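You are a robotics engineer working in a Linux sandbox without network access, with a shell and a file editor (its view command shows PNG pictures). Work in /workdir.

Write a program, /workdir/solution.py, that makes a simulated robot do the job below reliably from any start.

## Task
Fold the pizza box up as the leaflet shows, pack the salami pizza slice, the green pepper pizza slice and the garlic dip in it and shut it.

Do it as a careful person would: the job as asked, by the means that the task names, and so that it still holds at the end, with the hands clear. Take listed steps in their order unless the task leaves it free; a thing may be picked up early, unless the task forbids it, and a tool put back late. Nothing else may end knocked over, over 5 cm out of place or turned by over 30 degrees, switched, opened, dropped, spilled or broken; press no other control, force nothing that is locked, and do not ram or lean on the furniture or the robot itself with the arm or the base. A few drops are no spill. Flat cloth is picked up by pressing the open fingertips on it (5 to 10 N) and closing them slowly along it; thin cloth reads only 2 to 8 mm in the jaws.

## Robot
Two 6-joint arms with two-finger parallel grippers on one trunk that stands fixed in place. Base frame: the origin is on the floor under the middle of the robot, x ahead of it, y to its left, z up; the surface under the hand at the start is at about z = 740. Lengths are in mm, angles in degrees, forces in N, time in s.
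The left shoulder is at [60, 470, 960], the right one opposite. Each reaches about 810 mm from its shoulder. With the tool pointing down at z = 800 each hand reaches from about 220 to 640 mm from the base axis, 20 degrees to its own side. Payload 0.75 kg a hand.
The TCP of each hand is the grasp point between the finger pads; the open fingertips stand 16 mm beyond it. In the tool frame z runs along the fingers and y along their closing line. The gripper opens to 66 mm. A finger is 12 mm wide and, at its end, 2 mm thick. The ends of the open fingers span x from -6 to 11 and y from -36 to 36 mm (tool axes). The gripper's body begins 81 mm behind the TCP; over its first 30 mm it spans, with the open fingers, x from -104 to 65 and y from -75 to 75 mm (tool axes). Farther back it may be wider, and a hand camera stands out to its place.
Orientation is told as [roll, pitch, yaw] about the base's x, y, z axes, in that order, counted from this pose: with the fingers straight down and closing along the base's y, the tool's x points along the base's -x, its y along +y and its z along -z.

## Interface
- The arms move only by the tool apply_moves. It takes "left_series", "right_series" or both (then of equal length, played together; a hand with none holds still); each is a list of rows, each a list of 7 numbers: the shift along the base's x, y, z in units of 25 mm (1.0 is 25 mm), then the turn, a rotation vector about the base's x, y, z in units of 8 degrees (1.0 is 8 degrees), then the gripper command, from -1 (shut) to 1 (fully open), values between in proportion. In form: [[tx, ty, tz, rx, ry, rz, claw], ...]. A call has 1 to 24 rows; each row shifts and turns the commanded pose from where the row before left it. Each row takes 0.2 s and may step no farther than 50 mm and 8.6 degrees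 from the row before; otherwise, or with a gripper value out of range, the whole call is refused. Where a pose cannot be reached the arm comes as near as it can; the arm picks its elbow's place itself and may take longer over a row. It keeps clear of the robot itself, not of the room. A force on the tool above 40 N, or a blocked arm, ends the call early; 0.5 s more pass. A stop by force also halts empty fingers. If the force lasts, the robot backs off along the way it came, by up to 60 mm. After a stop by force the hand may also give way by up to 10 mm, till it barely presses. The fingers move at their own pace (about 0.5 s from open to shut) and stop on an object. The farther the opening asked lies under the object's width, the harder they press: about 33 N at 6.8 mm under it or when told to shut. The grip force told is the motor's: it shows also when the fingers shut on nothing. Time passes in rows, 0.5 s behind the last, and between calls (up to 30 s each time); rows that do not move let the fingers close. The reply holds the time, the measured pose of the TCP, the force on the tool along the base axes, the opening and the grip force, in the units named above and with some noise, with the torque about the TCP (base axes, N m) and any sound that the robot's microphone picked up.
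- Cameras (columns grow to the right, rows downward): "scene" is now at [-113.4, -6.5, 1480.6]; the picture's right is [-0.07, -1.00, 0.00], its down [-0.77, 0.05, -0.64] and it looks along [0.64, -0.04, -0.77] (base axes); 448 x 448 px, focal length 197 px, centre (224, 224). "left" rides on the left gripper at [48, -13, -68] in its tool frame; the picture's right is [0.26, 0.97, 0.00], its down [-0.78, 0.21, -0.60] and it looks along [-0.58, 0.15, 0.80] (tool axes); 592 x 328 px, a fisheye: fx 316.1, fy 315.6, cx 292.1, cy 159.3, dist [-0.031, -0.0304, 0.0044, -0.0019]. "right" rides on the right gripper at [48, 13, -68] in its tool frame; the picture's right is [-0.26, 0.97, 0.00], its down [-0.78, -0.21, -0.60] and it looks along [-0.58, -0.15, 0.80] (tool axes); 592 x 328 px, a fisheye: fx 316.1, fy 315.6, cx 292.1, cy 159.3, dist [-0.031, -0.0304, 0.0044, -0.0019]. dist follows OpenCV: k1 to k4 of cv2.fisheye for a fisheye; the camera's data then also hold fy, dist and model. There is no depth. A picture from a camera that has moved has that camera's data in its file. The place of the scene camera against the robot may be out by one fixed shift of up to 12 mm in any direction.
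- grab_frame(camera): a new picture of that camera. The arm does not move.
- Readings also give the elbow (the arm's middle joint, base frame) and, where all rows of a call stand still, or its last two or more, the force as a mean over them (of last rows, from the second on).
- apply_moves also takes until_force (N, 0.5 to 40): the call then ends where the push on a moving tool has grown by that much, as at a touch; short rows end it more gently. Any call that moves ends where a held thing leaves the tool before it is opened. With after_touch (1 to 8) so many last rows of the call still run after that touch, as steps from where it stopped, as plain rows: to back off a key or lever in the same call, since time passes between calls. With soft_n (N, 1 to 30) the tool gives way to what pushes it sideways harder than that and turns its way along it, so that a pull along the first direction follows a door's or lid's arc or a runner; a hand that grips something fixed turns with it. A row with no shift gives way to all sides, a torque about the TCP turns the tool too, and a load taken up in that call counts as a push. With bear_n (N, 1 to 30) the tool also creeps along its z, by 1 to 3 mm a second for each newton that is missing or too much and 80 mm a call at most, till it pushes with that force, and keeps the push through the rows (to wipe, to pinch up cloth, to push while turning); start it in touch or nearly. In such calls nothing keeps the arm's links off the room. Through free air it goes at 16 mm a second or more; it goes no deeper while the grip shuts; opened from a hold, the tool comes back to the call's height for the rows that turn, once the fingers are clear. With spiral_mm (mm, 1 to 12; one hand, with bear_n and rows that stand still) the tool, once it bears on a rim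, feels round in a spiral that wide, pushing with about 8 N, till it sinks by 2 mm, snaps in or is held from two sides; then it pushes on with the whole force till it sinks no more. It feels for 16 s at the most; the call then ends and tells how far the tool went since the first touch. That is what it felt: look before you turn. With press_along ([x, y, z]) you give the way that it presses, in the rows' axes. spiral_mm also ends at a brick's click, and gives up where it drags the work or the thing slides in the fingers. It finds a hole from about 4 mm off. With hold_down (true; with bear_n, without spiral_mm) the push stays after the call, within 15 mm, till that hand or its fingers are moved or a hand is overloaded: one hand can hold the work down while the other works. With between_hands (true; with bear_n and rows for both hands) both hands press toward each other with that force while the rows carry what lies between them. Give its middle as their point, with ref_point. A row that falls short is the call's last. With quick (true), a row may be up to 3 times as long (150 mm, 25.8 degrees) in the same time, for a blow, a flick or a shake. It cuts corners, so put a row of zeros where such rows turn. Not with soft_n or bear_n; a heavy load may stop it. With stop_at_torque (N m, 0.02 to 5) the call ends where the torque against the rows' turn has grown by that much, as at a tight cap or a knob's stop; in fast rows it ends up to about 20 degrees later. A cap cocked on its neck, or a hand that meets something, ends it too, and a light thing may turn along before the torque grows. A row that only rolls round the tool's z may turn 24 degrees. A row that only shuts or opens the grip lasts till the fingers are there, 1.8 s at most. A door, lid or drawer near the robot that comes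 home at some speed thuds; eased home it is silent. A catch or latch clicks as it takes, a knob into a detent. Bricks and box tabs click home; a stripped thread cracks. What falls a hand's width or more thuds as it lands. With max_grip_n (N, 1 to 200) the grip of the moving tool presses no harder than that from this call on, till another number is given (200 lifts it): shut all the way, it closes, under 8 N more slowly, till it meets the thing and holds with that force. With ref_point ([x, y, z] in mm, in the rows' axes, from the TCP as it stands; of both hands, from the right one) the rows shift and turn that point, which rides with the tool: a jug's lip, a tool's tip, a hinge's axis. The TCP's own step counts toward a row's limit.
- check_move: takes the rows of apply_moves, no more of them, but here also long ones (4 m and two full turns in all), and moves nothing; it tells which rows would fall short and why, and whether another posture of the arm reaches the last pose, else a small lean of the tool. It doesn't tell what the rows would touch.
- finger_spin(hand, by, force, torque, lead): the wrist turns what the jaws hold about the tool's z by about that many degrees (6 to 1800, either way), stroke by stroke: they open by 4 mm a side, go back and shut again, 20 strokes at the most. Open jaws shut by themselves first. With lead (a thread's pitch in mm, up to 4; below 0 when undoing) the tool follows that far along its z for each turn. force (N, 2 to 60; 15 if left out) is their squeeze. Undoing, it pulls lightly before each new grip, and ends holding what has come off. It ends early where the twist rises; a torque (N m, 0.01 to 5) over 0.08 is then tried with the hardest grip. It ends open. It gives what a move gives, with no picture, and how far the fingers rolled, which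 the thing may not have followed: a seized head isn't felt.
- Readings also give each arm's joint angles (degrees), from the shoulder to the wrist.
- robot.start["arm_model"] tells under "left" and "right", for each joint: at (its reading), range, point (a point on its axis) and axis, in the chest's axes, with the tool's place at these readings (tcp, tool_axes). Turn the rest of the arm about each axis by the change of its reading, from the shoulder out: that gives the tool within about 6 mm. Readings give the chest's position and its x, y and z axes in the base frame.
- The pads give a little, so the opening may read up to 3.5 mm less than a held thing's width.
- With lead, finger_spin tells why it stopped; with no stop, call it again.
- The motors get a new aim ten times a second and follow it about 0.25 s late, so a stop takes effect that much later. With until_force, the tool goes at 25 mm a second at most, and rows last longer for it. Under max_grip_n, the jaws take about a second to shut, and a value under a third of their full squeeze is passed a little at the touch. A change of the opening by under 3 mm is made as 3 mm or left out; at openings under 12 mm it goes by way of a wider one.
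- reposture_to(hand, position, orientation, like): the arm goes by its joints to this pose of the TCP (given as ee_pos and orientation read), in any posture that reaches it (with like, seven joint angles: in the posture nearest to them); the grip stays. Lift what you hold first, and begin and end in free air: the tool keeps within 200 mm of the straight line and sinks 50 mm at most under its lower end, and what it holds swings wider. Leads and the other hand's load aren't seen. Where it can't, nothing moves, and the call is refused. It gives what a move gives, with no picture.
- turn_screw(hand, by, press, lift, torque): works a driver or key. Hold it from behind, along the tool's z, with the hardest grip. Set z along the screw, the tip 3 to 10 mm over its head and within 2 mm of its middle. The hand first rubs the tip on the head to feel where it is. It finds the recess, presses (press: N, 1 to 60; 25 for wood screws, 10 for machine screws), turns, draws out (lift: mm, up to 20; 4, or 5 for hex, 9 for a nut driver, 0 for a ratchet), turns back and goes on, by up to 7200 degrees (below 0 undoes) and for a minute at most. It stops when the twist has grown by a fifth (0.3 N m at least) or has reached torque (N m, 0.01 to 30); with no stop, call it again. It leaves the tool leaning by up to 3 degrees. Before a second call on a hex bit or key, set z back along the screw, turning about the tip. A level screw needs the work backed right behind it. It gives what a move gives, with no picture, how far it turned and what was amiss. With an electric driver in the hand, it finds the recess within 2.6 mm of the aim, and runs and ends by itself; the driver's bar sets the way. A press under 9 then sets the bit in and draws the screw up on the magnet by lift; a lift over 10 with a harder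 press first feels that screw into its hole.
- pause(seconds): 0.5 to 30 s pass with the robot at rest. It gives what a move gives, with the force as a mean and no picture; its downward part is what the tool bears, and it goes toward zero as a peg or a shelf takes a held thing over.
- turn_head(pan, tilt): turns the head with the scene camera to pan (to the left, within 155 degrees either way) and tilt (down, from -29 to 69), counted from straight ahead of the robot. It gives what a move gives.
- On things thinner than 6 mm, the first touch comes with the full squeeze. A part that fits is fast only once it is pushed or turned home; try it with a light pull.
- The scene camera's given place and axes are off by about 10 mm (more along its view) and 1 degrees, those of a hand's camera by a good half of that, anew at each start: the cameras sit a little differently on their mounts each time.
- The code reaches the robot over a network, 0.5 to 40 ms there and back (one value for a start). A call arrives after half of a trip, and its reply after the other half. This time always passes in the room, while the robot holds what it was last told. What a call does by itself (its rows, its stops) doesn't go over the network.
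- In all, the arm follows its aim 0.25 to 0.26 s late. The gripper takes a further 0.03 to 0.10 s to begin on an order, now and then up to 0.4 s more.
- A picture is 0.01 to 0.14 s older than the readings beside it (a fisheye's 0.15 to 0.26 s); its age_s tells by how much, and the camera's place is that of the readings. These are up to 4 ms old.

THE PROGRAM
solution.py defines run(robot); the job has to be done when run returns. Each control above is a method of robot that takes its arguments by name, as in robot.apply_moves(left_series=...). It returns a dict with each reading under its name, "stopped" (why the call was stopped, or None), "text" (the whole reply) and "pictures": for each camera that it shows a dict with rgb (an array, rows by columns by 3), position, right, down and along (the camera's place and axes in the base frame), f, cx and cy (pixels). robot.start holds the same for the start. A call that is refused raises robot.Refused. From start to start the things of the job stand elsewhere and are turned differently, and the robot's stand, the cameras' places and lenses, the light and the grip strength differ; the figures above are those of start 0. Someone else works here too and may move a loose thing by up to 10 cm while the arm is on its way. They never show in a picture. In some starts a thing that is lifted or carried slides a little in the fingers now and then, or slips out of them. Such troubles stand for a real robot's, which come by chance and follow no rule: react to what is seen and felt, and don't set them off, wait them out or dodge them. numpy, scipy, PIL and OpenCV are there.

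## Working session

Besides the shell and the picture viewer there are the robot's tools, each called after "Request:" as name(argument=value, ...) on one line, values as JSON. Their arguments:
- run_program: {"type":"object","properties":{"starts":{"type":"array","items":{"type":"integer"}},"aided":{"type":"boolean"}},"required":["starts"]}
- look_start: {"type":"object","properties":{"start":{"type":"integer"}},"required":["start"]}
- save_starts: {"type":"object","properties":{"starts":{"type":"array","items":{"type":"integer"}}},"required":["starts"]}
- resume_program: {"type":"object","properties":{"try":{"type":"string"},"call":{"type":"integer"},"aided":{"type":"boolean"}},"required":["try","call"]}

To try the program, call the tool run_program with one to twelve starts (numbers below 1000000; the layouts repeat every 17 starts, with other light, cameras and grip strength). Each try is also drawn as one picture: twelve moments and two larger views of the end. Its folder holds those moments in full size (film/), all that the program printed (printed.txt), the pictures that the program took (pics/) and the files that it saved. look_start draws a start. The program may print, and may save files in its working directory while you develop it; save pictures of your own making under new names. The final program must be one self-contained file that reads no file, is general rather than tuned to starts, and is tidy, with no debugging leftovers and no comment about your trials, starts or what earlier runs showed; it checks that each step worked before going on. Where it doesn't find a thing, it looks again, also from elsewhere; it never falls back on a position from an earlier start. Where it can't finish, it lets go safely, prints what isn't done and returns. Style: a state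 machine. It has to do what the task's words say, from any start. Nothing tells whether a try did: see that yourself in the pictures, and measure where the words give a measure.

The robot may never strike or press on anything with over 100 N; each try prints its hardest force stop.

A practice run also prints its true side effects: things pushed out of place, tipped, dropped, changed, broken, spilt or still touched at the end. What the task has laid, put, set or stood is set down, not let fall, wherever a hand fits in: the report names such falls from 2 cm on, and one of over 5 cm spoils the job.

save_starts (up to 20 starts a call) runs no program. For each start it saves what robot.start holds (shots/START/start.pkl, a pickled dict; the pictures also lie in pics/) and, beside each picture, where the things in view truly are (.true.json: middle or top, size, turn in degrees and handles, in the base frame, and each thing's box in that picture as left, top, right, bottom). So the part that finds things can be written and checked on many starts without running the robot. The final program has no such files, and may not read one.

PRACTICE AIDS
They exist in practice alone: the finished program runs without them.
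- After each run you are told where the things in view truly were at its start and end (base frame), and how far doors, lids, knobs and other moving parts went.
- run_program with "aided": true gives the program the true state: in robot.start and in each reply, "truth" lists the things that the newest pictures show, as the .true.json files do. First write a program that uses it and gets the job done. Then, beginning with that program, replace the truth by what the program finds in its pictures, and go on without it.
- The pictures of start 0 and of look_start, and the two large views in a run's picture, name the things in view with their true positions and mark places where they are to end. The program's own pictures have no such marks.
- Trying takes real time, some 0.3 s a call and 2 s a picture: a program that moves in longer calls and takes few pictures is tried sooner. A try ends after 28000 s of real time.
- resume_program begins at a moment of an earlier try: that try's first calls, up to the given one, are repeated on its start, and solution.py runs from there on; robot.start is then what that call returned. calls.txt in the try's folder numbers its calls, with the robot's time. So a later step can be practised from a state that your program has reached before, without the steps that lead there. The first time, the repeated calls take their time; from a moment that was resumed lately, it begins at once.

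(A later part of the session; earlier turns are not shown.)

```bash
cd /workdir; ls dev/old runs | tr '\n' ' '; echo; grep -l press_over dev/e*.py; cat dev/e36.py dev/e37.py | cut -c1-260
```

```text
dev/old: aid_054.py src_054  runs: 002_start2 003_start2 004_start3 005_start3 006_start14 006_start3 006_start9 007_start3 008_start3 009_start14 010_start14 011_start14 012_start14 013_start14 014_start14 015_start15 016_start15 017_start15 018_start15 019_start15 020_start15 021_start15 022_start15 023_start15 024_start15 025_start15 026_start15 027_start15 028_start15 029_start15 030_start15 031_start15 032_start15 033_start15 034_start15 035_start15 036_start15 037_start15 038_start15 039_start15 040_start15 041_start15 042_start15 043_start15 044_start15 045_start15 046_start15 047_start15 048_start15 049_start15 050_start15 051_start15 052_start15 053_start15 054_start15 055_start15 056_start17 056_start19 056_start25 056_start28 057_start17 057_start19 057_start25 057_start32 
dev/e26.py
dev/e40.py
dev/e41.py
def main(X):
    X.load('043_start15/ck_k.pkl'); A=X.R; B=X.B; L=X.L
    A.move(A.goal()+20*UP).move(A.goal()+70*UP+60*B.direction(vec(0,1,0))).run(True)
    F=Front(B,L); F.scoop(A); A.picture(); L.note('down')
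    F.hold_down(A); A.note('hold'); L.picture(); L.note('held'); X.ckpt('l')
    F.bend_top(); peek(X,L,0,-240,100); print(X.r.state()); X.ckpt('m')
    if B.angle('top')<25: return
    A.move(A.goal()+20*UP).move(A.goal()+60*UP+60*B.direction(vec(0,1,0))).run(True); pin(B,A,(0,45),24,10); peek(X,L,0,-220,110);  X.ckpt('n')
    Front(B,L).roll(); peek(X,L,0,-170,130); print(X.r.state()); X.ckpt('o')
def main(X):
    X.load('043_start15/ck_k.pkl'); A=X.R; B=X.B; L=X.L
    A.move(A.goal()+20*UP).move(A.goal()+70*UP+60*B.direction(vec(0,1,0))).run(True)
    L.move(L.goal()+60*UP+vec(0,60,0)).run(True)
    carry(B,A,[vec(370,-90,-187)])
    peek(X,A,0,-60); peek(X,L,0,-240,110); X.ckpt('k')
    F=Front(B,L); print(F.ease(F.upright)); F.scoop(A); A.picture(); L.note('down')
    F.hold_down(A); A.note('hold'); X.ckpt('l')
    F.bend_top(); L.note('back')
    A.move(A.goal()+20*UP).move(A.goal()+60*UP+60*B.direction(vec(0,1,0))).run(True); pin(B,A,(0,45),24,15); A.note('pin')
    F.raise_wall(); peek(X,L,0,-200,130); print(X.r.state()); X.ckpt('n')
    Front(B,L).roll(); peek(X,L,0,-170,130); print(X.r.state()); X.ckpt('o')
```

```bash
cd /workdir; sed -n '/crease side- CK 38/,/#112/p' runs/057_start25/log.txt | cut -c1-130 | head -40; sed -n '/crease side- CK 38/,/#137/p' runs/057_start32/log.txt | cut -c1-130 | head -60
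```

```text
== crease side- CK 38 t=57 339,-186,741 y22 t0 
 #42 look r n74 1.00 s0.8 at 334,-188,22 off -5,-2,-0.2 z-0.0 
 #47 look r n36 0.49 s1.1 at 427,-268,23 off 9,-26,-1.2 z-0.0 
 #47 look r n51 0.82 s1.4 at 415,-242,24 off -3,-0,-0.5 z-0.0 
 #50 look r n69 0.93 s0.5 at 414,-243,24 off -4,-1,-0.2 z-0.0 
 #53 look l n106 0.98 s0.9 at 415,-244,23 off -3,-2,-0.6 z0.0 
 #58 look r n79 0.99 s0.9 at 416,-242,23 off -2,-0,-0.8 z-0.1 
  #60 side- edge i-21,9 o44,1 F2,6 w66/0 a0
  #61 side- pinch i-19,4 o47,0 F24,9 w66/0 a-0
  #62 side- t3 i-15,3 o47,6 F22,8 w62/1 a6
  #63 side- t12 i-16,3 o44,15 F22,8 w61/0 a0
  #64 side- top i-16,4 o25,41 F22,8 w55/0 a0
 #68 look r n75 0.99 s3.2 at 421,-240,24 off -3,-1,-1.0 z-0.1 si-=-1~2(0)
  #70 side- edge i-11,7 o55,1 F3,15 w66/2 a0
  #71 side- pinch i-27,5 o38,0 F15,0 w64/0 a1
  #72 side- t3 i-23,3 o39,5 F14,-0 w62/2 a1
  #73 side- t12 i-23,3 o37,14 F16,1 w61/0 a1
  #74 side- top i-24,5 o18,41 F18,2 w55/0 a1
 #78 look r n76 0.99 s3.8 at 427,-237,25 off -4,-1,-0.9 z-0.1 si-=-1~2(1)
  #81 side- edge i-9,6 o57,1 F24,26 w66/0 a1
  #82 side- pinch i-16,3 o50,0 F31,13 w66/0 a1
  #83 side- t3 i-14,3 o46,7 F26,13 w61/0 a1
  #84 side- t12 i-14,4 o45,15 F26,11 w60/0 a1
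  #85 side- top i-15,5 o25,41 F24,9 w54/0 a1
 #89 look r n72 1.00 s0.7 at 427,-236,25 off -4,-0,-0.6 z-0.0 si-=0~2(0)
  #92 side- edge i-12,7 o54,1 F19,23 w66/1 a0
  #93 side- pinch i-16,4 o50,0 F27,12 w66/0 a0
  #94 side- t3 i-13,3 o47,7 F23,11 w61/0 a0
  #95 side- t12 i-13,4 o46,16 F24,10 w60/0 a0
  #96 side- top i-14,5 o26,41 F23,11 w54/0 a0
 #100 look r n74 0.99 s0.6 at 427,-236,25 off -4,0,-0.5 z-0.0 si-=-0~2(0)
  #103 side- edge i-24,10 o41,2 F2,8 w65/2 a0
  #104 side- pinch i-17,4 o48,0 F23,10 w65/2 a-0
  #105 side- t3 i-15,3 o47,7 F21,9 w62/1 a7
  #106 side- t12 i-15,4 o44,16 F22,8 w61/0 a0
  #107 side- top i-16,5 o25,41 F21,9 w55/0 a0
 #111 look r n75 0.96 s4.1 at 435,-232,27 off -3,-0,-1.4 z-0.0 si-=-2~2(0)
  #113 side- edge i-14,7 o52,0 F1,9 w66/0 a0
  #114 side- pinch i-27,5 o38,1 F17,1 w65/0 a-0
  #115 side- t3 i-22,3 o39,5 F15,-0 w62/2 a0
== crease side- CK 38 t=56 409,-217,741 y-8 t0 
 #42 look r n130 0.99 s1.0 at 413,-219,-8 off 4,-2,0.4 z-0.0 
 #47 look r n46 0.48 s1.1 at 415,-278,-7 off -0,-22,0.6 z0.0 
 #47 look r n91 1.00 s1.3 at 419,-257,-7 off 4,-1,0.7 z0.0 
 #50 look r n127 1.00 s0.4 at 419,-257,-7 off 4,-1,0.6 z0.0 
 #53 look l n102 1.00 s0.7 at 419,-257,-8 off 4,-1,0.4 z-0.0 
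 #58 look r n95 1.00 s1.1 at 419,-256,-8 off 4,0,0.2 z-0.2 
  #60 side- edge i-27,8 o39,1 F2,6 w66/0 a0
  #61 side- pinch i-17,3 o49,-0 F21,11 w66/0 a0
  #62 side- t3 i-17,2 o48,6 F20,7 w65/12 a8
  #63 side- t12 i-17,3 o46,16 F20,8 w64/10 a19
  #64 side- top i-15,4 o26,42 F22,10 w56/7 a57
 #68 look r n76 0.94 s4.0 at 425,-258,-7 off -2,-1,-0.7 z-0.1 si-=34~2(24)
  #77 side- pinch i-23,2 o38,1 F25,7 w61/13 a25
  #80 side- top131/42/16 i-21,4 o-13,12 F23,9 w12/0 a133
 #84 look r n73 0.99 s1.0 at 426,-257,-6 off -1,-0,-0.5 z-0.1 si-=69~1(66)
#89 STOP stopped in row 15 (right hand): the force on the tool passed its limit at 40 N (the readin
  #89 side- over i-97,29 o-31,25 F7,2 w66/0 a141
  #90 side- more i-74,14 o-8,10 F3,1 w66/0 a124
  #91 side- held i-70,9 o-5,6 F2,-1 w66/0 a80
 #95 look r n93 1.00 s2.3 at 428,-257,-6 off -4,1,-0.9 z-0.1 si-=80~1(75)
== crease side+ CK 95 t=145 432,-258,742 y-5 t0 si-=75
 #98 look r n85 0.99 s1.5 at 431,-258,-6 off -1,0,-0.5 z-0.1 
  #101 side+ edge i-24,6 o41,-1 F3,11 w66/0 a-0
  #102 side+ pinch i-20,2 o45,-1 F26,15 w66/0 a0
  #103 side+ t3 i-21,2 o43,5 F14,10 w64/10 a8
  #104 side+ t12 i-22,2 o39,14 F15,8 w63/5 a19
  #105 side+ top i-20,3 o19,38 F26,1 w52/0 a4
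 #109 look r n50 0.60 s2.6 at 428,-256,-6 off 13,-0,2.5 z-0.1 si+=-8~3(4)
 #109 look r n85 0.99 s1.0 at 417,-254,-8 off 2,2,0.1 z-0.0 si+=1~3(4)
  #114 side+ edge i-27,7 o37,-1 F2,9 w64/1 a4
  #115 side+ pinch i-21,2 o44,-1 F22,14 w65/2 a4
  #116 side+ t3 i-22,2 o41,5 F11,9 w63/6 a12
  #117 side+ t12 i-23,2 o37,14 F13,9 w62/3 a22
  #118 side+ top i-22,3 o18,39 F22,2 w54/0 a14
 #122 look r n33 0.41 s2.7 at 413,-252,-7 off 23,-0,3.7 z-0.0 si+=3~4(14)
 #122 look r n80 1.00 s1.5 at 393,-249,-11 off 3,3,-0.3 z-0.0 si+=9~3(14)
 #125 look r n82 1.00 s0.4 at 394,-249,-11 off 4,3,-0.2 z-0.0 
  #128 side+ edge i-23,7 o42,-0 F4,10 w66/2 a14
  #129 side+ pinch i-18,3 o47,-1 F26,13 w65/2 a14
  #130 side+ t3 i-20,3 o43,6 F15,8 w63/5 a22
  #131 side+ t12 i-20,3 o40,15 F17,8 w61/0 a34
  #132 side+ top i-19,4 o21,40 F30,1 w53/0 a73
 #136 look r n45 0.58 s1.7 at 391,-247,-11 off 11,3,1.2 z-0.0 si+=28~8(34)
 #136 look r n74 0.99 s1.2 at 382,-250,-12 off 2,0,-0.3 z-0.0 si+=35~3(34)
  #145 side+ pinch i-23,2 o36,1 F21,4 w59/6 a37
  #148 side+ top132/42/16 i-15,10 o-13,12 F24,6 w3/20 a137
 #152 look r n71 1.00 s2.5 at 379,-246,-13 off 10,4,1.2 z-0.0 si+=74~1(69)
  #158 side+ over i-116,10 o-51,3 F1,1 w66/1 a73
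  #159 side+ held i-116,10 o-51,3 F3,1 w66/0 a73
 #163 look r n11 0.16 s2.8 at 376,-246,-11 off 60,-18,9.5 z0.0 si+=92~8(69)
 #163 look r n78 1.00 s3.9 at 326,-226,-21 off 10,2,0.5 z0.0 si+=74~2(69)
 #166 look r n72 1.00 s1.0 at 324,-226,-21 off 7,2,0.0 z0.0 
 #170 look r n89 1.00 s0.7 at 323,-228,-21 off 6,0,0.1 z-0.0 
 #178 look r n88 0.94 s0.9 at 420,-287,-8 off 5,-1,0.8 z-0.0 
 #181 look l n68 0.92 s0.9 at 419,-287,-8 off 4,-1,1.0 z-0.0 
 #189 look r n73 0.99 s0.5 at 421,-286,-8 off 6,0,1.1 z-0.1 
  #192 side+ over i-96,25 o-31,22 F26,3 w66/0 a142
  #193 side+ more i-97,24 o-31,21 F25,7 w66/0 a145
  #194 side+ more i-98,23 o-32,20 F29,9 w66/0 a147
```

```bash
cd /workdir; cat dev/e26.py | cut -c1-260; grep -n "press_over\|def pin\|def pin_" -A0 dev/old/src_054/* | head; sed -n '/^def pin/,/^def /p' dev/old/src_054/f_tray.py | head -30; for d in runs/03[0-9]_start15; do echo $d $(grep -c "over" $d/printed.txt); done
```

```text
def main(X):
    X.load('027_start15/ck_c.pkl'); A=X.R; B=X.B
    print(X.r.state(),B.x[36:40])
    pin(B,X.L,(0,225),22); X.L.note('pin')
    for name in ('side+','side-'):
        f=Flap(B,A,name,20)
        for end in (150,158,165):
            over(X,f); print('RES',X.r.state())
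            if f.angle()>86: break
            f.press_over(end,20)
    over(X,f); print('RES',X.r.state()); X.ckpt('d')
dev/old/src_054/e_flap.py:92:    def pinch_raised(self):
--
dev/old/src_054/e_flap.py:157:    def press_over(self, end, hold):
--
dev/old/src_054/f_tray.py:16:def pin(belief, hand, spot, force, least=20):
def pin(belief, hand, spot, force, least=20):
    """Press the card to the table with a shut hand that leans toward its own shoulder."""
    point = belief.place(vec(*spot, 3))
    back = unit((shoulder(hand.name) - point) * vec(1, 1, 0))
    for lean in range(least, 46, 5):
        R = axes_from(-UP * cos(lean) - back * sin(lean), np.cross(back, UP))
        if hand.ease([(point, R), (point + 75 * UP, R)]) > 10:
            break
    hand.travel(point + 8 * UP, R, width=0).settle(3)
    hand.move(point - UP, force=-3 * UP, rows=2).move(point, force=-force * UP, rows=2).run()


def ear_poses(belief, name, angles):
runs/030_start15 0
runs/031_start15 0
runs/032_start15 5
runs/033_start15 0
runs/034_start15 0
runs/035_start15 0
runs/036_start15 0
runs/037_start15 0
runs/038_start15 0
runs/039_start15 0
```

View /workdir/runs/057_start32/film.png

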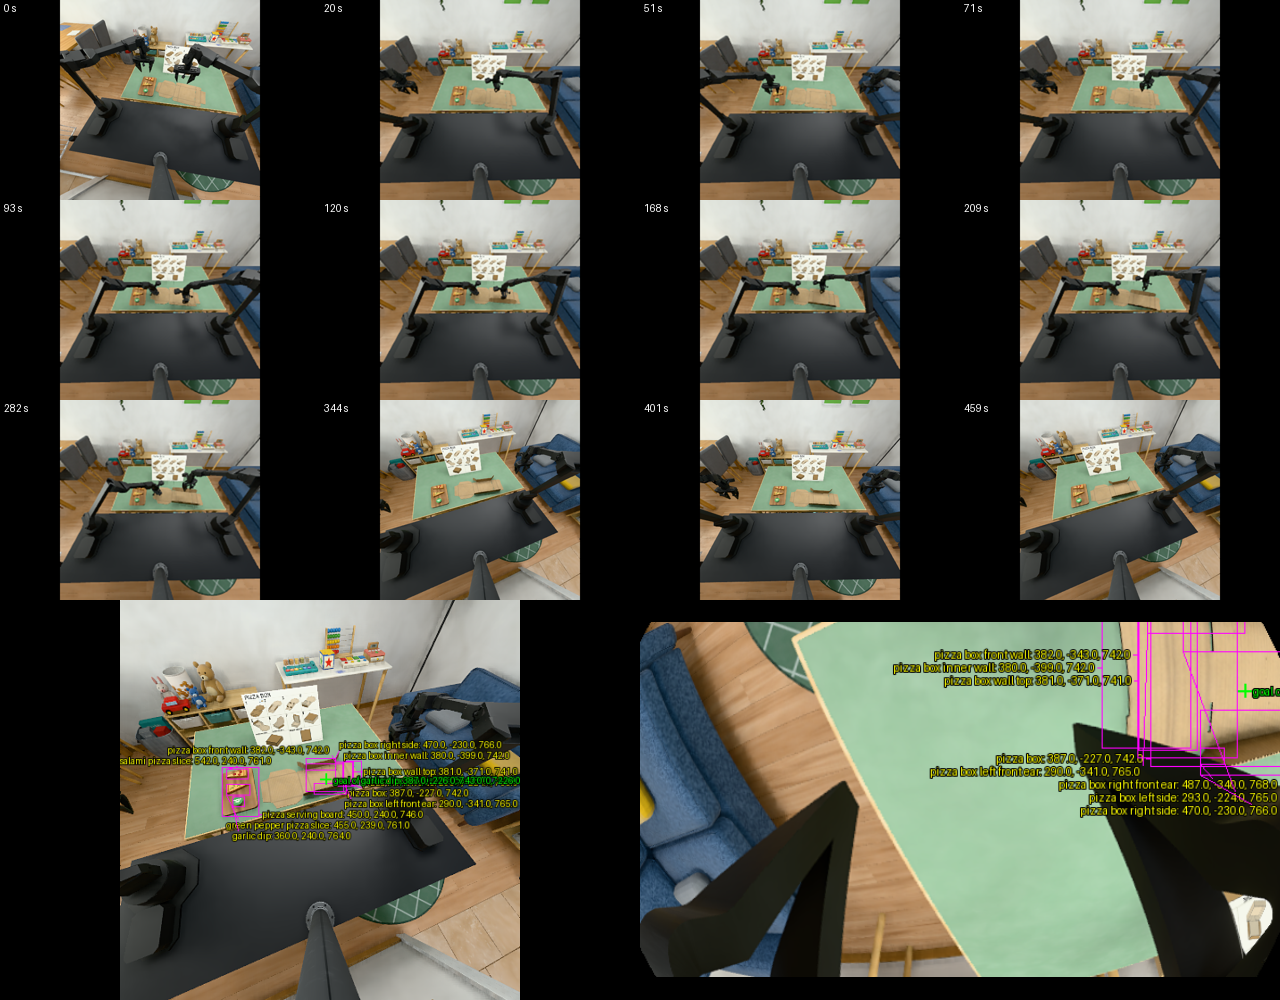

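```bash
cd /workdir; cut -c1-170 runs/032_start15/printed.txt | head -50; diff <(sed -n '/def press_over/,$p' dev/old/src_054/e_flap.py) <(sed -n '/def press_over/,$p' src/e_flap.py); diff <(sed -n '/def crack/,/def let_go/p' dev/old/src_054/e_flap.py) <(sed -n '/def crack/,/def let_go/p' src/e_flap.py)
```

```text
455,-259,742 y-7 t0 si+=77 si-=72 [ 458.3 -257.9   -5.9  739.9]
pin p-0,225,4 F2,-1,24 w0/26 456,-260,742 y-7 t0 si+=77 si-=72
RES 456,-260,742 y-7 t0 si+=77 si-=72
over i-96,29 o-30,25 F20,11 w66/0 a141 | more i-94,30 o-28,27 F-0,0 w66/0 a137 | more i-95,31 o-29,27 F-2,2 w66/0 a137 | more i-94,32 o-28,28 F-0,1 w66/0 a135 | held i-94
over i-95,27 o-29,23 F25,7 w66/0 a142 | more i-93,27 o-27,24 F1,4 w66/0 a138 | more i-92,28 o-26,25 F2,-2 w66/0 a136 | more i-93,27 o-27,24 F2,0 w66/0 a139 | held i-93,27
over i-96,27 o-30,23 F29,5 w66/0 a143 | more i-94,27 o-28,24 F3,-2 w66/0 a141 | more i-94,27 o-28,23 F2,-2 w66/0 a141 | more i-94,26 o-28,23 F3,-2 w66/0 a141 | held i-93,
over i-97,31 o-31,26 F22,14 w66/0 a141 | more i-97,30 o-31,26 F2,1 w66/0 a142 | more i-97,30 o-31,26 F1,3 w66/0 a142 | more i-98,30 o-32,26 F3,4 w66/0 a142 | held i-98,30
over i-97,30 o-31,26 F31,19 w66/0 a143 | more i-98,29 o-32,25 F7,10 w66/0 a144 | more i-98,28 o-32,25 F6,10 w66/0 a145 | more i-99,28 o-33,24 F6,7 w66/0 a146 | held i-99,
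RES 455,-260,742 y-7 t0 si+=85 be+=-3 si-=87 fe-=-11 be-=-11
CK d 171
26c26
<         hand.reply = hand.robot.pause(seconds=hold)
---
>         hand.wait(hold)
31,32d30
< 
< 
```

View /workdir/runs/057_start32/film/05.png

```text
The path /workdir/runs/057_start32/film/05.png does not exist. Please provide a valid path.
```

```bash
cd /workdir; for s in 17 19 25 32; do ls -l --time-style=full-iso runs/057_start$s/ck_0.pkl runs/057_start$s/log.pkl runs/057_start$s/film.png| awk '{print $7,$9}' | cut -c1-8,19-; done; ls runs/057_start32/film | head -20 | tr '\n' ' '; cat dev/e27.py dev/e28.py dev/e29.py dev/e40.py | cut -c1-200; for s in 17 19 25 32; do echo "#### $s"; grep "^  #.*side" runs/057_start$s/log.txt | awk '{printf "%s %s %s %s %s %s %s%s", ($3=="edge"||$3=="over")?"\n"$2:"", $3,$4,$5,$6,$7,$8," |"}' | sed 's/ more[^|]*|//g' | cut -c1-330; echo; done
```

```text
16:44:24 runs/057_start17/ck_0.pkl
00:00:00 runs/057_start17/film.png
16:58:24 runs/057_start17/log.pkl
16:44:24 runs/057_start19/ck_0.pkl
00:00:00 runs/057_start19/film.png
17:01:27 runs/057_start19/log.pkl
16:44:23 runs/057_start25/ck_0.pkl
00:00:00 runs/057_start25/film.png
17:01:45 runs/057_start25/log.pkl
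16:44:24 runs/057_start32/ck_0.pkl
00:00:00 runs/057_start32/film.png
16:55:24 runs/057_start32/log.pkl
00_0s.png 01_20s.png 02_51s.png 03_71s.png 04_93s.png 05_120s.png 06_168s.png 07_209s.png 08_282s.png 09_344s.png 10_401s.png 11_459s.png def main(X):
    X.load('032_start15/ck_d.pkl'); A=X.R; B=X.B
    X.L.move(X.L.goal()+70*UP).run(True)
    drag(X,A,(0,0),(372,-320))
    A.travel(B.place(vec(60,-90,110)),X.O(50),width=66).run(True); see(X,A)
    X.L.travel(B.place(vec(0,330,130)),rot_z(-50)@rot([0,-15,0])@DOWNWARD,width=66).run(True); see(X,X.L)
    pin(B,X.L,(0,310),22); H=Hand.note; Hand.note=lambda *a:0
    for n in ('front ear+','front ear-','back ear-','back ear+'):
        A.travel(B.place(vec(60 if '+' in n else -60,-90 if 'front' in n else 60,110)),X.O(50),width=66).run(True); see(X,A)
        fold_ear(B,A,n,158)
    Hand.note=H; see(X,A); print(X.r.state())
    X.ckpt('e')
    fold(X,Flap(X.B,A,'inner',0),55,most=6,end=135); X.ckpt('f')
    raise_front(B,A)
    A.travel(B.place(vec(0,-140,130)),X.O(20),width=66).run(True); see(X,A); print(X.r.state()); X.ckpt('g')
    roll_inner_wall(B,A)
    A.travel(B.place(vec(0,-90,130)),X.O(20),width=66).run(True); see(X,A); print(X.r.state()); X.ckpt('h')
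def main(X):
    X.load('033_start15/ck_g.pkl'); A=X.R; B=X.B
    roll_inner_wall(B,A)
    A.travel(B.place(vec(0,-90,130)),X.O(20),width=66).run(True); see(X,A); print(X.r.state()); X.ckpt('h')
def main(X):
    X.load('033_start15/ck_e.pkl'); A=X.R; B=X.B
    fold(X,Flap(X.B,A,'top',0),48,most=5,end=112); X.ckpt('f')
def main(X):
    global VERBOSE
    X.load('048_start15/ck_q.pkl'); A=X.R; B=X.B; L=X.L
    L.move(L.goal()+40*UP+vec(0,90,0)).run(True)
    A.move(A.goal()+80*UP).run(True)
    carry(B,A,[vec(430,-70,180+B.x[38]-wrap(B.x[38]))])
    peek(X,A,0,230); peek(X,L,0,-120); pin(B,L,(0,20),22); L.note('pin'); X.ckpt('r')
    for name in ('wing+','wing-'):
        f=Flap(B,A,name,0)
        fold(X,f,goal=55,most=5,end=140); over(X,f); print('RES',X.r.state())
        X.ckpt('s'+name)
        f.press_over(150,25); over(X,f); print('RES',X.r.state())
    X.ckpt('t')
    f=Flap(B,A,'flap',0); fold(X,f,goal=15,most=2,end=100); over(X,f); print('RES',X.r.state()); X.ckpt('u')
#### 17

side- edge i-25,10 o41,2 F2,8 w66/0 a0 | pinch i-17,3 o49,-0 F21,9 w66/0 a-0 | t3 i-16,3 o48,6 F19,8 w64/8 a8 | t12 i-16,3 o46,15 F21,9 w64/9 a19 | top i-14,3 o27,40 F20,12 w55/5 a56 | pinch i-23,1 o38,0 F24,10 w62/16 a24 | top110/42/34 i-27,4 o-5,23 F3,6 w29/2 a111 |
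side- over i-100,11 o-34,7 F2,6 w66/0 a43 | held i-100,11 o-34,7 F2,5 w66/0 a43 | pinch i-31,1 o29,0 F22,6 w60/0 a46 | top131/42/22 i-28,4 o-16,15 F19,7 w16/5 a135 |
side- over i-102,29 o-36,24 F30,18 w66/1 a143 | held i-107,19 o-42,14 F17,0 w65/0 a161 |
side+ edge i-20,7 o46,-1 F3,12 w66/0 a-0 | pinch i-17,2 o49,-1 F25,15 w66/0 a0 | t3 i-16,2 o49,6 F13,10 w65/12 a9 | t12 i-16,2 o47,15 F12,12 w64/9 a20 | top i-14,4 o25,39 F21,7 w52/0 a4 |
side+ edge i-21,7 o43,-0 F2,14 w65/3 a4 | pinch i-16,2 o48,-1 F24,12 w64/2 a4 | t3 i-16,2 o48,6 F13,11 w64/8 a12 | t12 i-16,2 o45,15 F13,12 w63/6 a23 | top i-16,4 o24,40 F19,9 w54/5 a55 | pinch i-28,2 o37,1 F25,11 w65/15 a24 | top112/42/35 i-21,5 o9,33 F22,12 w41/10 a73 | pinch i-25,3 o33,1 F22,10 w58/2 a44 | top131/42/17 i-18,9
side+ over i-120,9 o-54,2 F2,1 w66/0 a78 | held i-120,9 o-54,1 F2,1 w66/0 a78 |
side+ over i-95,24 o-29,21 F28,5 w66/0 a142 | held i-101,15 o-35,11 F29,12 w66/0 a163 |

#### 19

side- edge i-23,8 o43,-0 F4,7 w66/0 a-0 | pinch i-16,3 o49,-0 F22,9 w66/0 a-0 | t3 i-15,3 o49,6 F22,8 w64/6 a7 | t12 i-15,3 o47,15 F22,7 w63/6 a18 | top i-12,4 o28,41 F4,-2 w54/0 a25 | pinch i-22,2 o40,1 F20,5 w62/13 a25 | top132/42/15 i-12,6 o-11,8 F21,12 w2/28 a134 |
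side- over i-103,15 o-37,11 F2,4 w66/0 a70 | held i-103,15 o-37,11 F1,4 w66/0 a70 |
side- over i-101,8 o-35,5 F3,5 w66/0 a73 | held i-101,8 o-35,5 F2,5 w66/0 a73 |
side- over i-100,31 o-34,26 F5,0 w66/0 a140 | held i-67,3 o-1,-0 F9,-2 w66/0 a78 |
side+ edge i-21,6 o44,-2 F4,9 w66/0 a-0 | pinch i-18,1 o48,-2 F25,14 w66/0 a0 | t3 i-18,1 o47,5 F15,10 w65/11 a8 | t12 i-18,1 o45,14 F15,10 w64/9 a19 | top i-16,2 o22,36 F25,0 w52/0 a4 |
side+ edge i-23,7 o41,-1 F3,10 w65/2 a4 | pinch i-18,1 o46,-2 F24,12 w65/1 a4 | t3 i-19,2 o45,5 F13,9 w64/5 a12 | t12 i-19,2 o43,14 F15,8 w63/6 a23 | top i-20,2 o21,38 F25,-2 w55/0 a8 |
side+ edge i-24,7 o41,-1 F4,11 w65/1 a8 | pinch i-18,2 o47,-2 F23,10 w65/1 a8 | t3 i-18,2 o44,5 F14,10 w62/1 a15 | t12 i-18,2 o43,13 F14,10 w62/0 a22 | top i-20,2 o20,36 F24,1 w52/0 a13 | pinch i-17,1 o47,-0 F25,10 w64/16 a13 | top70/42/54 i-16,3 o17,32 F24,3 w45/15 a50 | pinch i-19,1 o44,-0 F23,11 w63/17 a21 | top80/42/50 i-18,
side+ over i-118,12 o-52,5 F2,0 w66/0 a79 | held i-118,12 o-52,5 F2,1 w66/0 a79 |
side+ over i-96,23 o-30,20 F27,5 w66/0 a142 | held i-103,15 o-37,10 F28,12 w66/0 a163 |
side- over i-100,29 o-34,25 F33,14 w66/1 a142 | held i-106,19 o-40,14 F18,4 w66/0 a162 |

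#### 25

side- edge i-21,9 o44,1 F2,6 w66/0 a0 | pinch i-19,4 o47,0 F24,9 w66/0 a-0 | t3 i-15,3 o47,6 F22,8 w62/1 a6 | t12 i-16,3 o44,15 F22,8 w61/0 a0 | top i-16,4 o25,41 F22,8 w55/0 a0 |
side- edge i-11,7 o55,1 F3,15 w66/2 a0 | pinch i-27,5 o38,0 F15,0 w64/0 a1 | t3 i-23,3 o39,5 F14,-0 w62/2 a1 | t12 i-23,3 o37,14 F16,1 w61/0 a1 | top i-24,5 o18,41 F18,2 w55/0 a1 |
side- edge i-9,6 o57,1 F24,26 w66/0 a1 | pinch i-16,3 o50,0 F31,13 w66/0 a1 | t3 i-14,3 o46,7 F26,13 w61/0 a1 | t12 i-14,4 o45,15 F26,11 w60/0 a1 | top i-15,5 o25,41 F24,9 w54/0 a1 |
side- edge i-12,7 o54,1 F19,23 w66/1 a0 | pinch i-16,4 o50,0 F27,12 w66/0 a0 | t3 i-13,3 o47,7 F23,11 w61/0 a0 | t12 i-13,4 o46,16 F24,10 w60/0 a0 | top i-14,5 o26,41 F23,11 w54/0 a0 |
side- edge i-24,10 o41,2 F2,8 w65/2 a0 | pinch i-17,4 o48,0 F23,10 w65/2 a-0 | t3 i-15,3 o47,7 F21,9 w62/1 a7 | t12 i-15,4 o44,16 F22,8 w61/0 a0 | top i-16,5 o25,41 F21,9 w55/0 a0 |
side- edge i-14,7 o52,0 F1,9 w66/0 a0 | pinch i-27,5 o38,1 F17,1 w65/0 a-0 | t3 i-22,3 o39,5 F15,-0 w62/2 a0 | t12 i-23,4 o37,14 F17,3 w61/0 a0 | top i-23,5 o17,39 F18,-0 w53/0 a0 |
side- edge i-25,11 o41,2 F2,9 w66/0 a0 | pinch i-18,4 o48,1 F23,10 w66/0 a-0 | t3 i-15,3 o48,7 F21,10 w62/1 a7 | t12 i-14,4 o45,16 F21,10 w61/0 a0 | top i-16,5 o25,41 F22,10 w54/0 a0 |
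side- edge i-26,11 o40,2 F2,9 w66/0 a0 | pinch i-17,4 o49,1 F24,11 w66/0 a-0 | t3 i-14,3 o48,7 F22,12 w62/2 a7 | t12 i-15,4 o46,17 F22,11 w62/7 a18 | top i-15,6 o26,43 F24,12 w56/9 a57 | pinch i-21,2 o38,1 F24,8 w58/6 a24 | top132/42/16 i-15,9 o-13,11 F26,13 w2/18 a136 |
side- over i-99,31 o-33,27 F6,0 w66/0 a141 | held i-68,9 o-2,5 F1,0 w66/0 a80 |
side+ edge i-23,6 o43,-2 F3,12 w66/0 a-0 | pinch i-18,1 o48,-3 F23,13 w66/0 a0 | t3 i-19,1 o46,5 F13,10 w64/8 a8 | t12 i-19,1 o39,12 F14,7 w59/0 a0 | top i-19,2 o21,38 F26,-1 w54/0 a0 |
side+ edge i-26,7 o39,-2 F-0,10 w66/0 a-0 | pinch i-21,1 o45,-3 F20,9 w66/0 a-0 | t3 i-22,1 o40,3 F10,10 w62/1 a6 | t12 i-22,1 o38,12 F12,8 w61/0 a0 | top i-24,1 o16,36 F23,-2 w53/0 a0 |
side+ edge i-22,6 o44,-2 F3,11 w66/0 a-0 | pinch i-18,1 o48,-2 F27,8 w66/0 a-0 | t3 i-17,1 o46,4 F13,11 w63/5 a8 | t12 i-18,1 o43,14 F14,10 w62/6 a18 | top i-19,1 o22,38 F25,0 w56/0 a6 |
side+ edge i-21,6 o44,-2 F2,11 w66/0 a6 | pinch i-18,1 o48,-2 F25,8 w66/0 a6 | t3 i-17,1 o46,5 F12,11 w63/2 a14 | t12 i-18,1 o41,14 F14,9 w61/4 a24 | top i-17,1 o22,37 F23,2 w53/0 a26 | pinch i-20,1 o40,-0 F22,11 w60/8 a26 | top111/42/31 i-22,3 o6,29 F28,2 w38/17 a73 | pinch i-27,1 o31,-1 F22,7 w58/3 a45 | top131/42/18 i-23,6 o-
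side+ over i-117,12 o-51,5 F4,1 w66/0 a82 | held i-117,12 o-51,4 F3,2 w66/0 a81 |
side+ over i-96,25 o-30,22 F27,3 w66/0 a143 | held i-104,15 o-38,11 F27,10 w66/0 a163 |
side- over i-98,29 o-32,25 F6,0 w66/0 a141 | held i-69,8 o-3,5 F3,-0 w66/0 a84 |

#### 32

side- edge i-27,8 o39,1 F2,6 w66/0 a0 | pinch i-17,3 o49,-0 F21,11 w66/0 a0 | t3 i-17,2 o48,6 F20,7 w65/12 a8 | t12 i-17,3 o46,16 F20,8 w64/10 a19 | top i-15,4 o26,42 F22,10 w56/7 a57 | pinch i-23,2 o38,1 F25,7 w61/13 a25 | top131/42/16 i-21,4 o-13,12 F23,9 w12/0 a133 |
side- over i-97,29 o-31,25 F7,2 w66/0 a141 | held i-70,9 o-5,6 F2,-1 w66/0 a80 |
side+ edge i-24,6 o41,-1 F3,11 w66/0 a-0 | pinch i-20,2 o45,-1 F26,15 w66/0 a0 | t3 i-21,2 o43,5 F14,10 w64/10 a8 | t12 i-22,2 o39,14 F15,8 w63/5 a19 | top i-20,3 o19,38 F26,1 w52/0 a4 |
side+ edge i-27,7 o37,-1 F2,9 w64/1 a4 | pinch i-21,2 o44,-1 F22,14 w65/2 a4 | t3 i-22,2 o41,5 F11,9 w63/6 a12 | t12 i-23,2 o37,14 F13,9 w62/3 a22 | top i-22,3 o18,39 F22,2 w54/0 a14 |
side+ edge i-23,7 o42,-0 F4,10 w66/2 a14 | pinch i-18,3 o47,-1 F26,13 w65/2 a14 | t3 i-20,3 o43,6 F15,8 w63/5 a22 | t12 i-20,3 o40,15 F17,8 w61/0 a34 | top i-19,4 o21,40 F30,1 w53/0 a73 | pinch i-23,2 o36,1 F21,4 w59/6 a37 | top132/42/16 i-15,10 o-13,12 F24,6 w3/20 a137 |
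side+ over i-116,10 o-51,3 F1,1 w66/1 a73 | held i-116,10 o-51,3 F3,1 w66/0 a73 |
side+ over i-96,25 o-31,22 F26,3 w66/0 a142 | held i-103,16 o-37,11 F26,12 w66/0 a163 |
```

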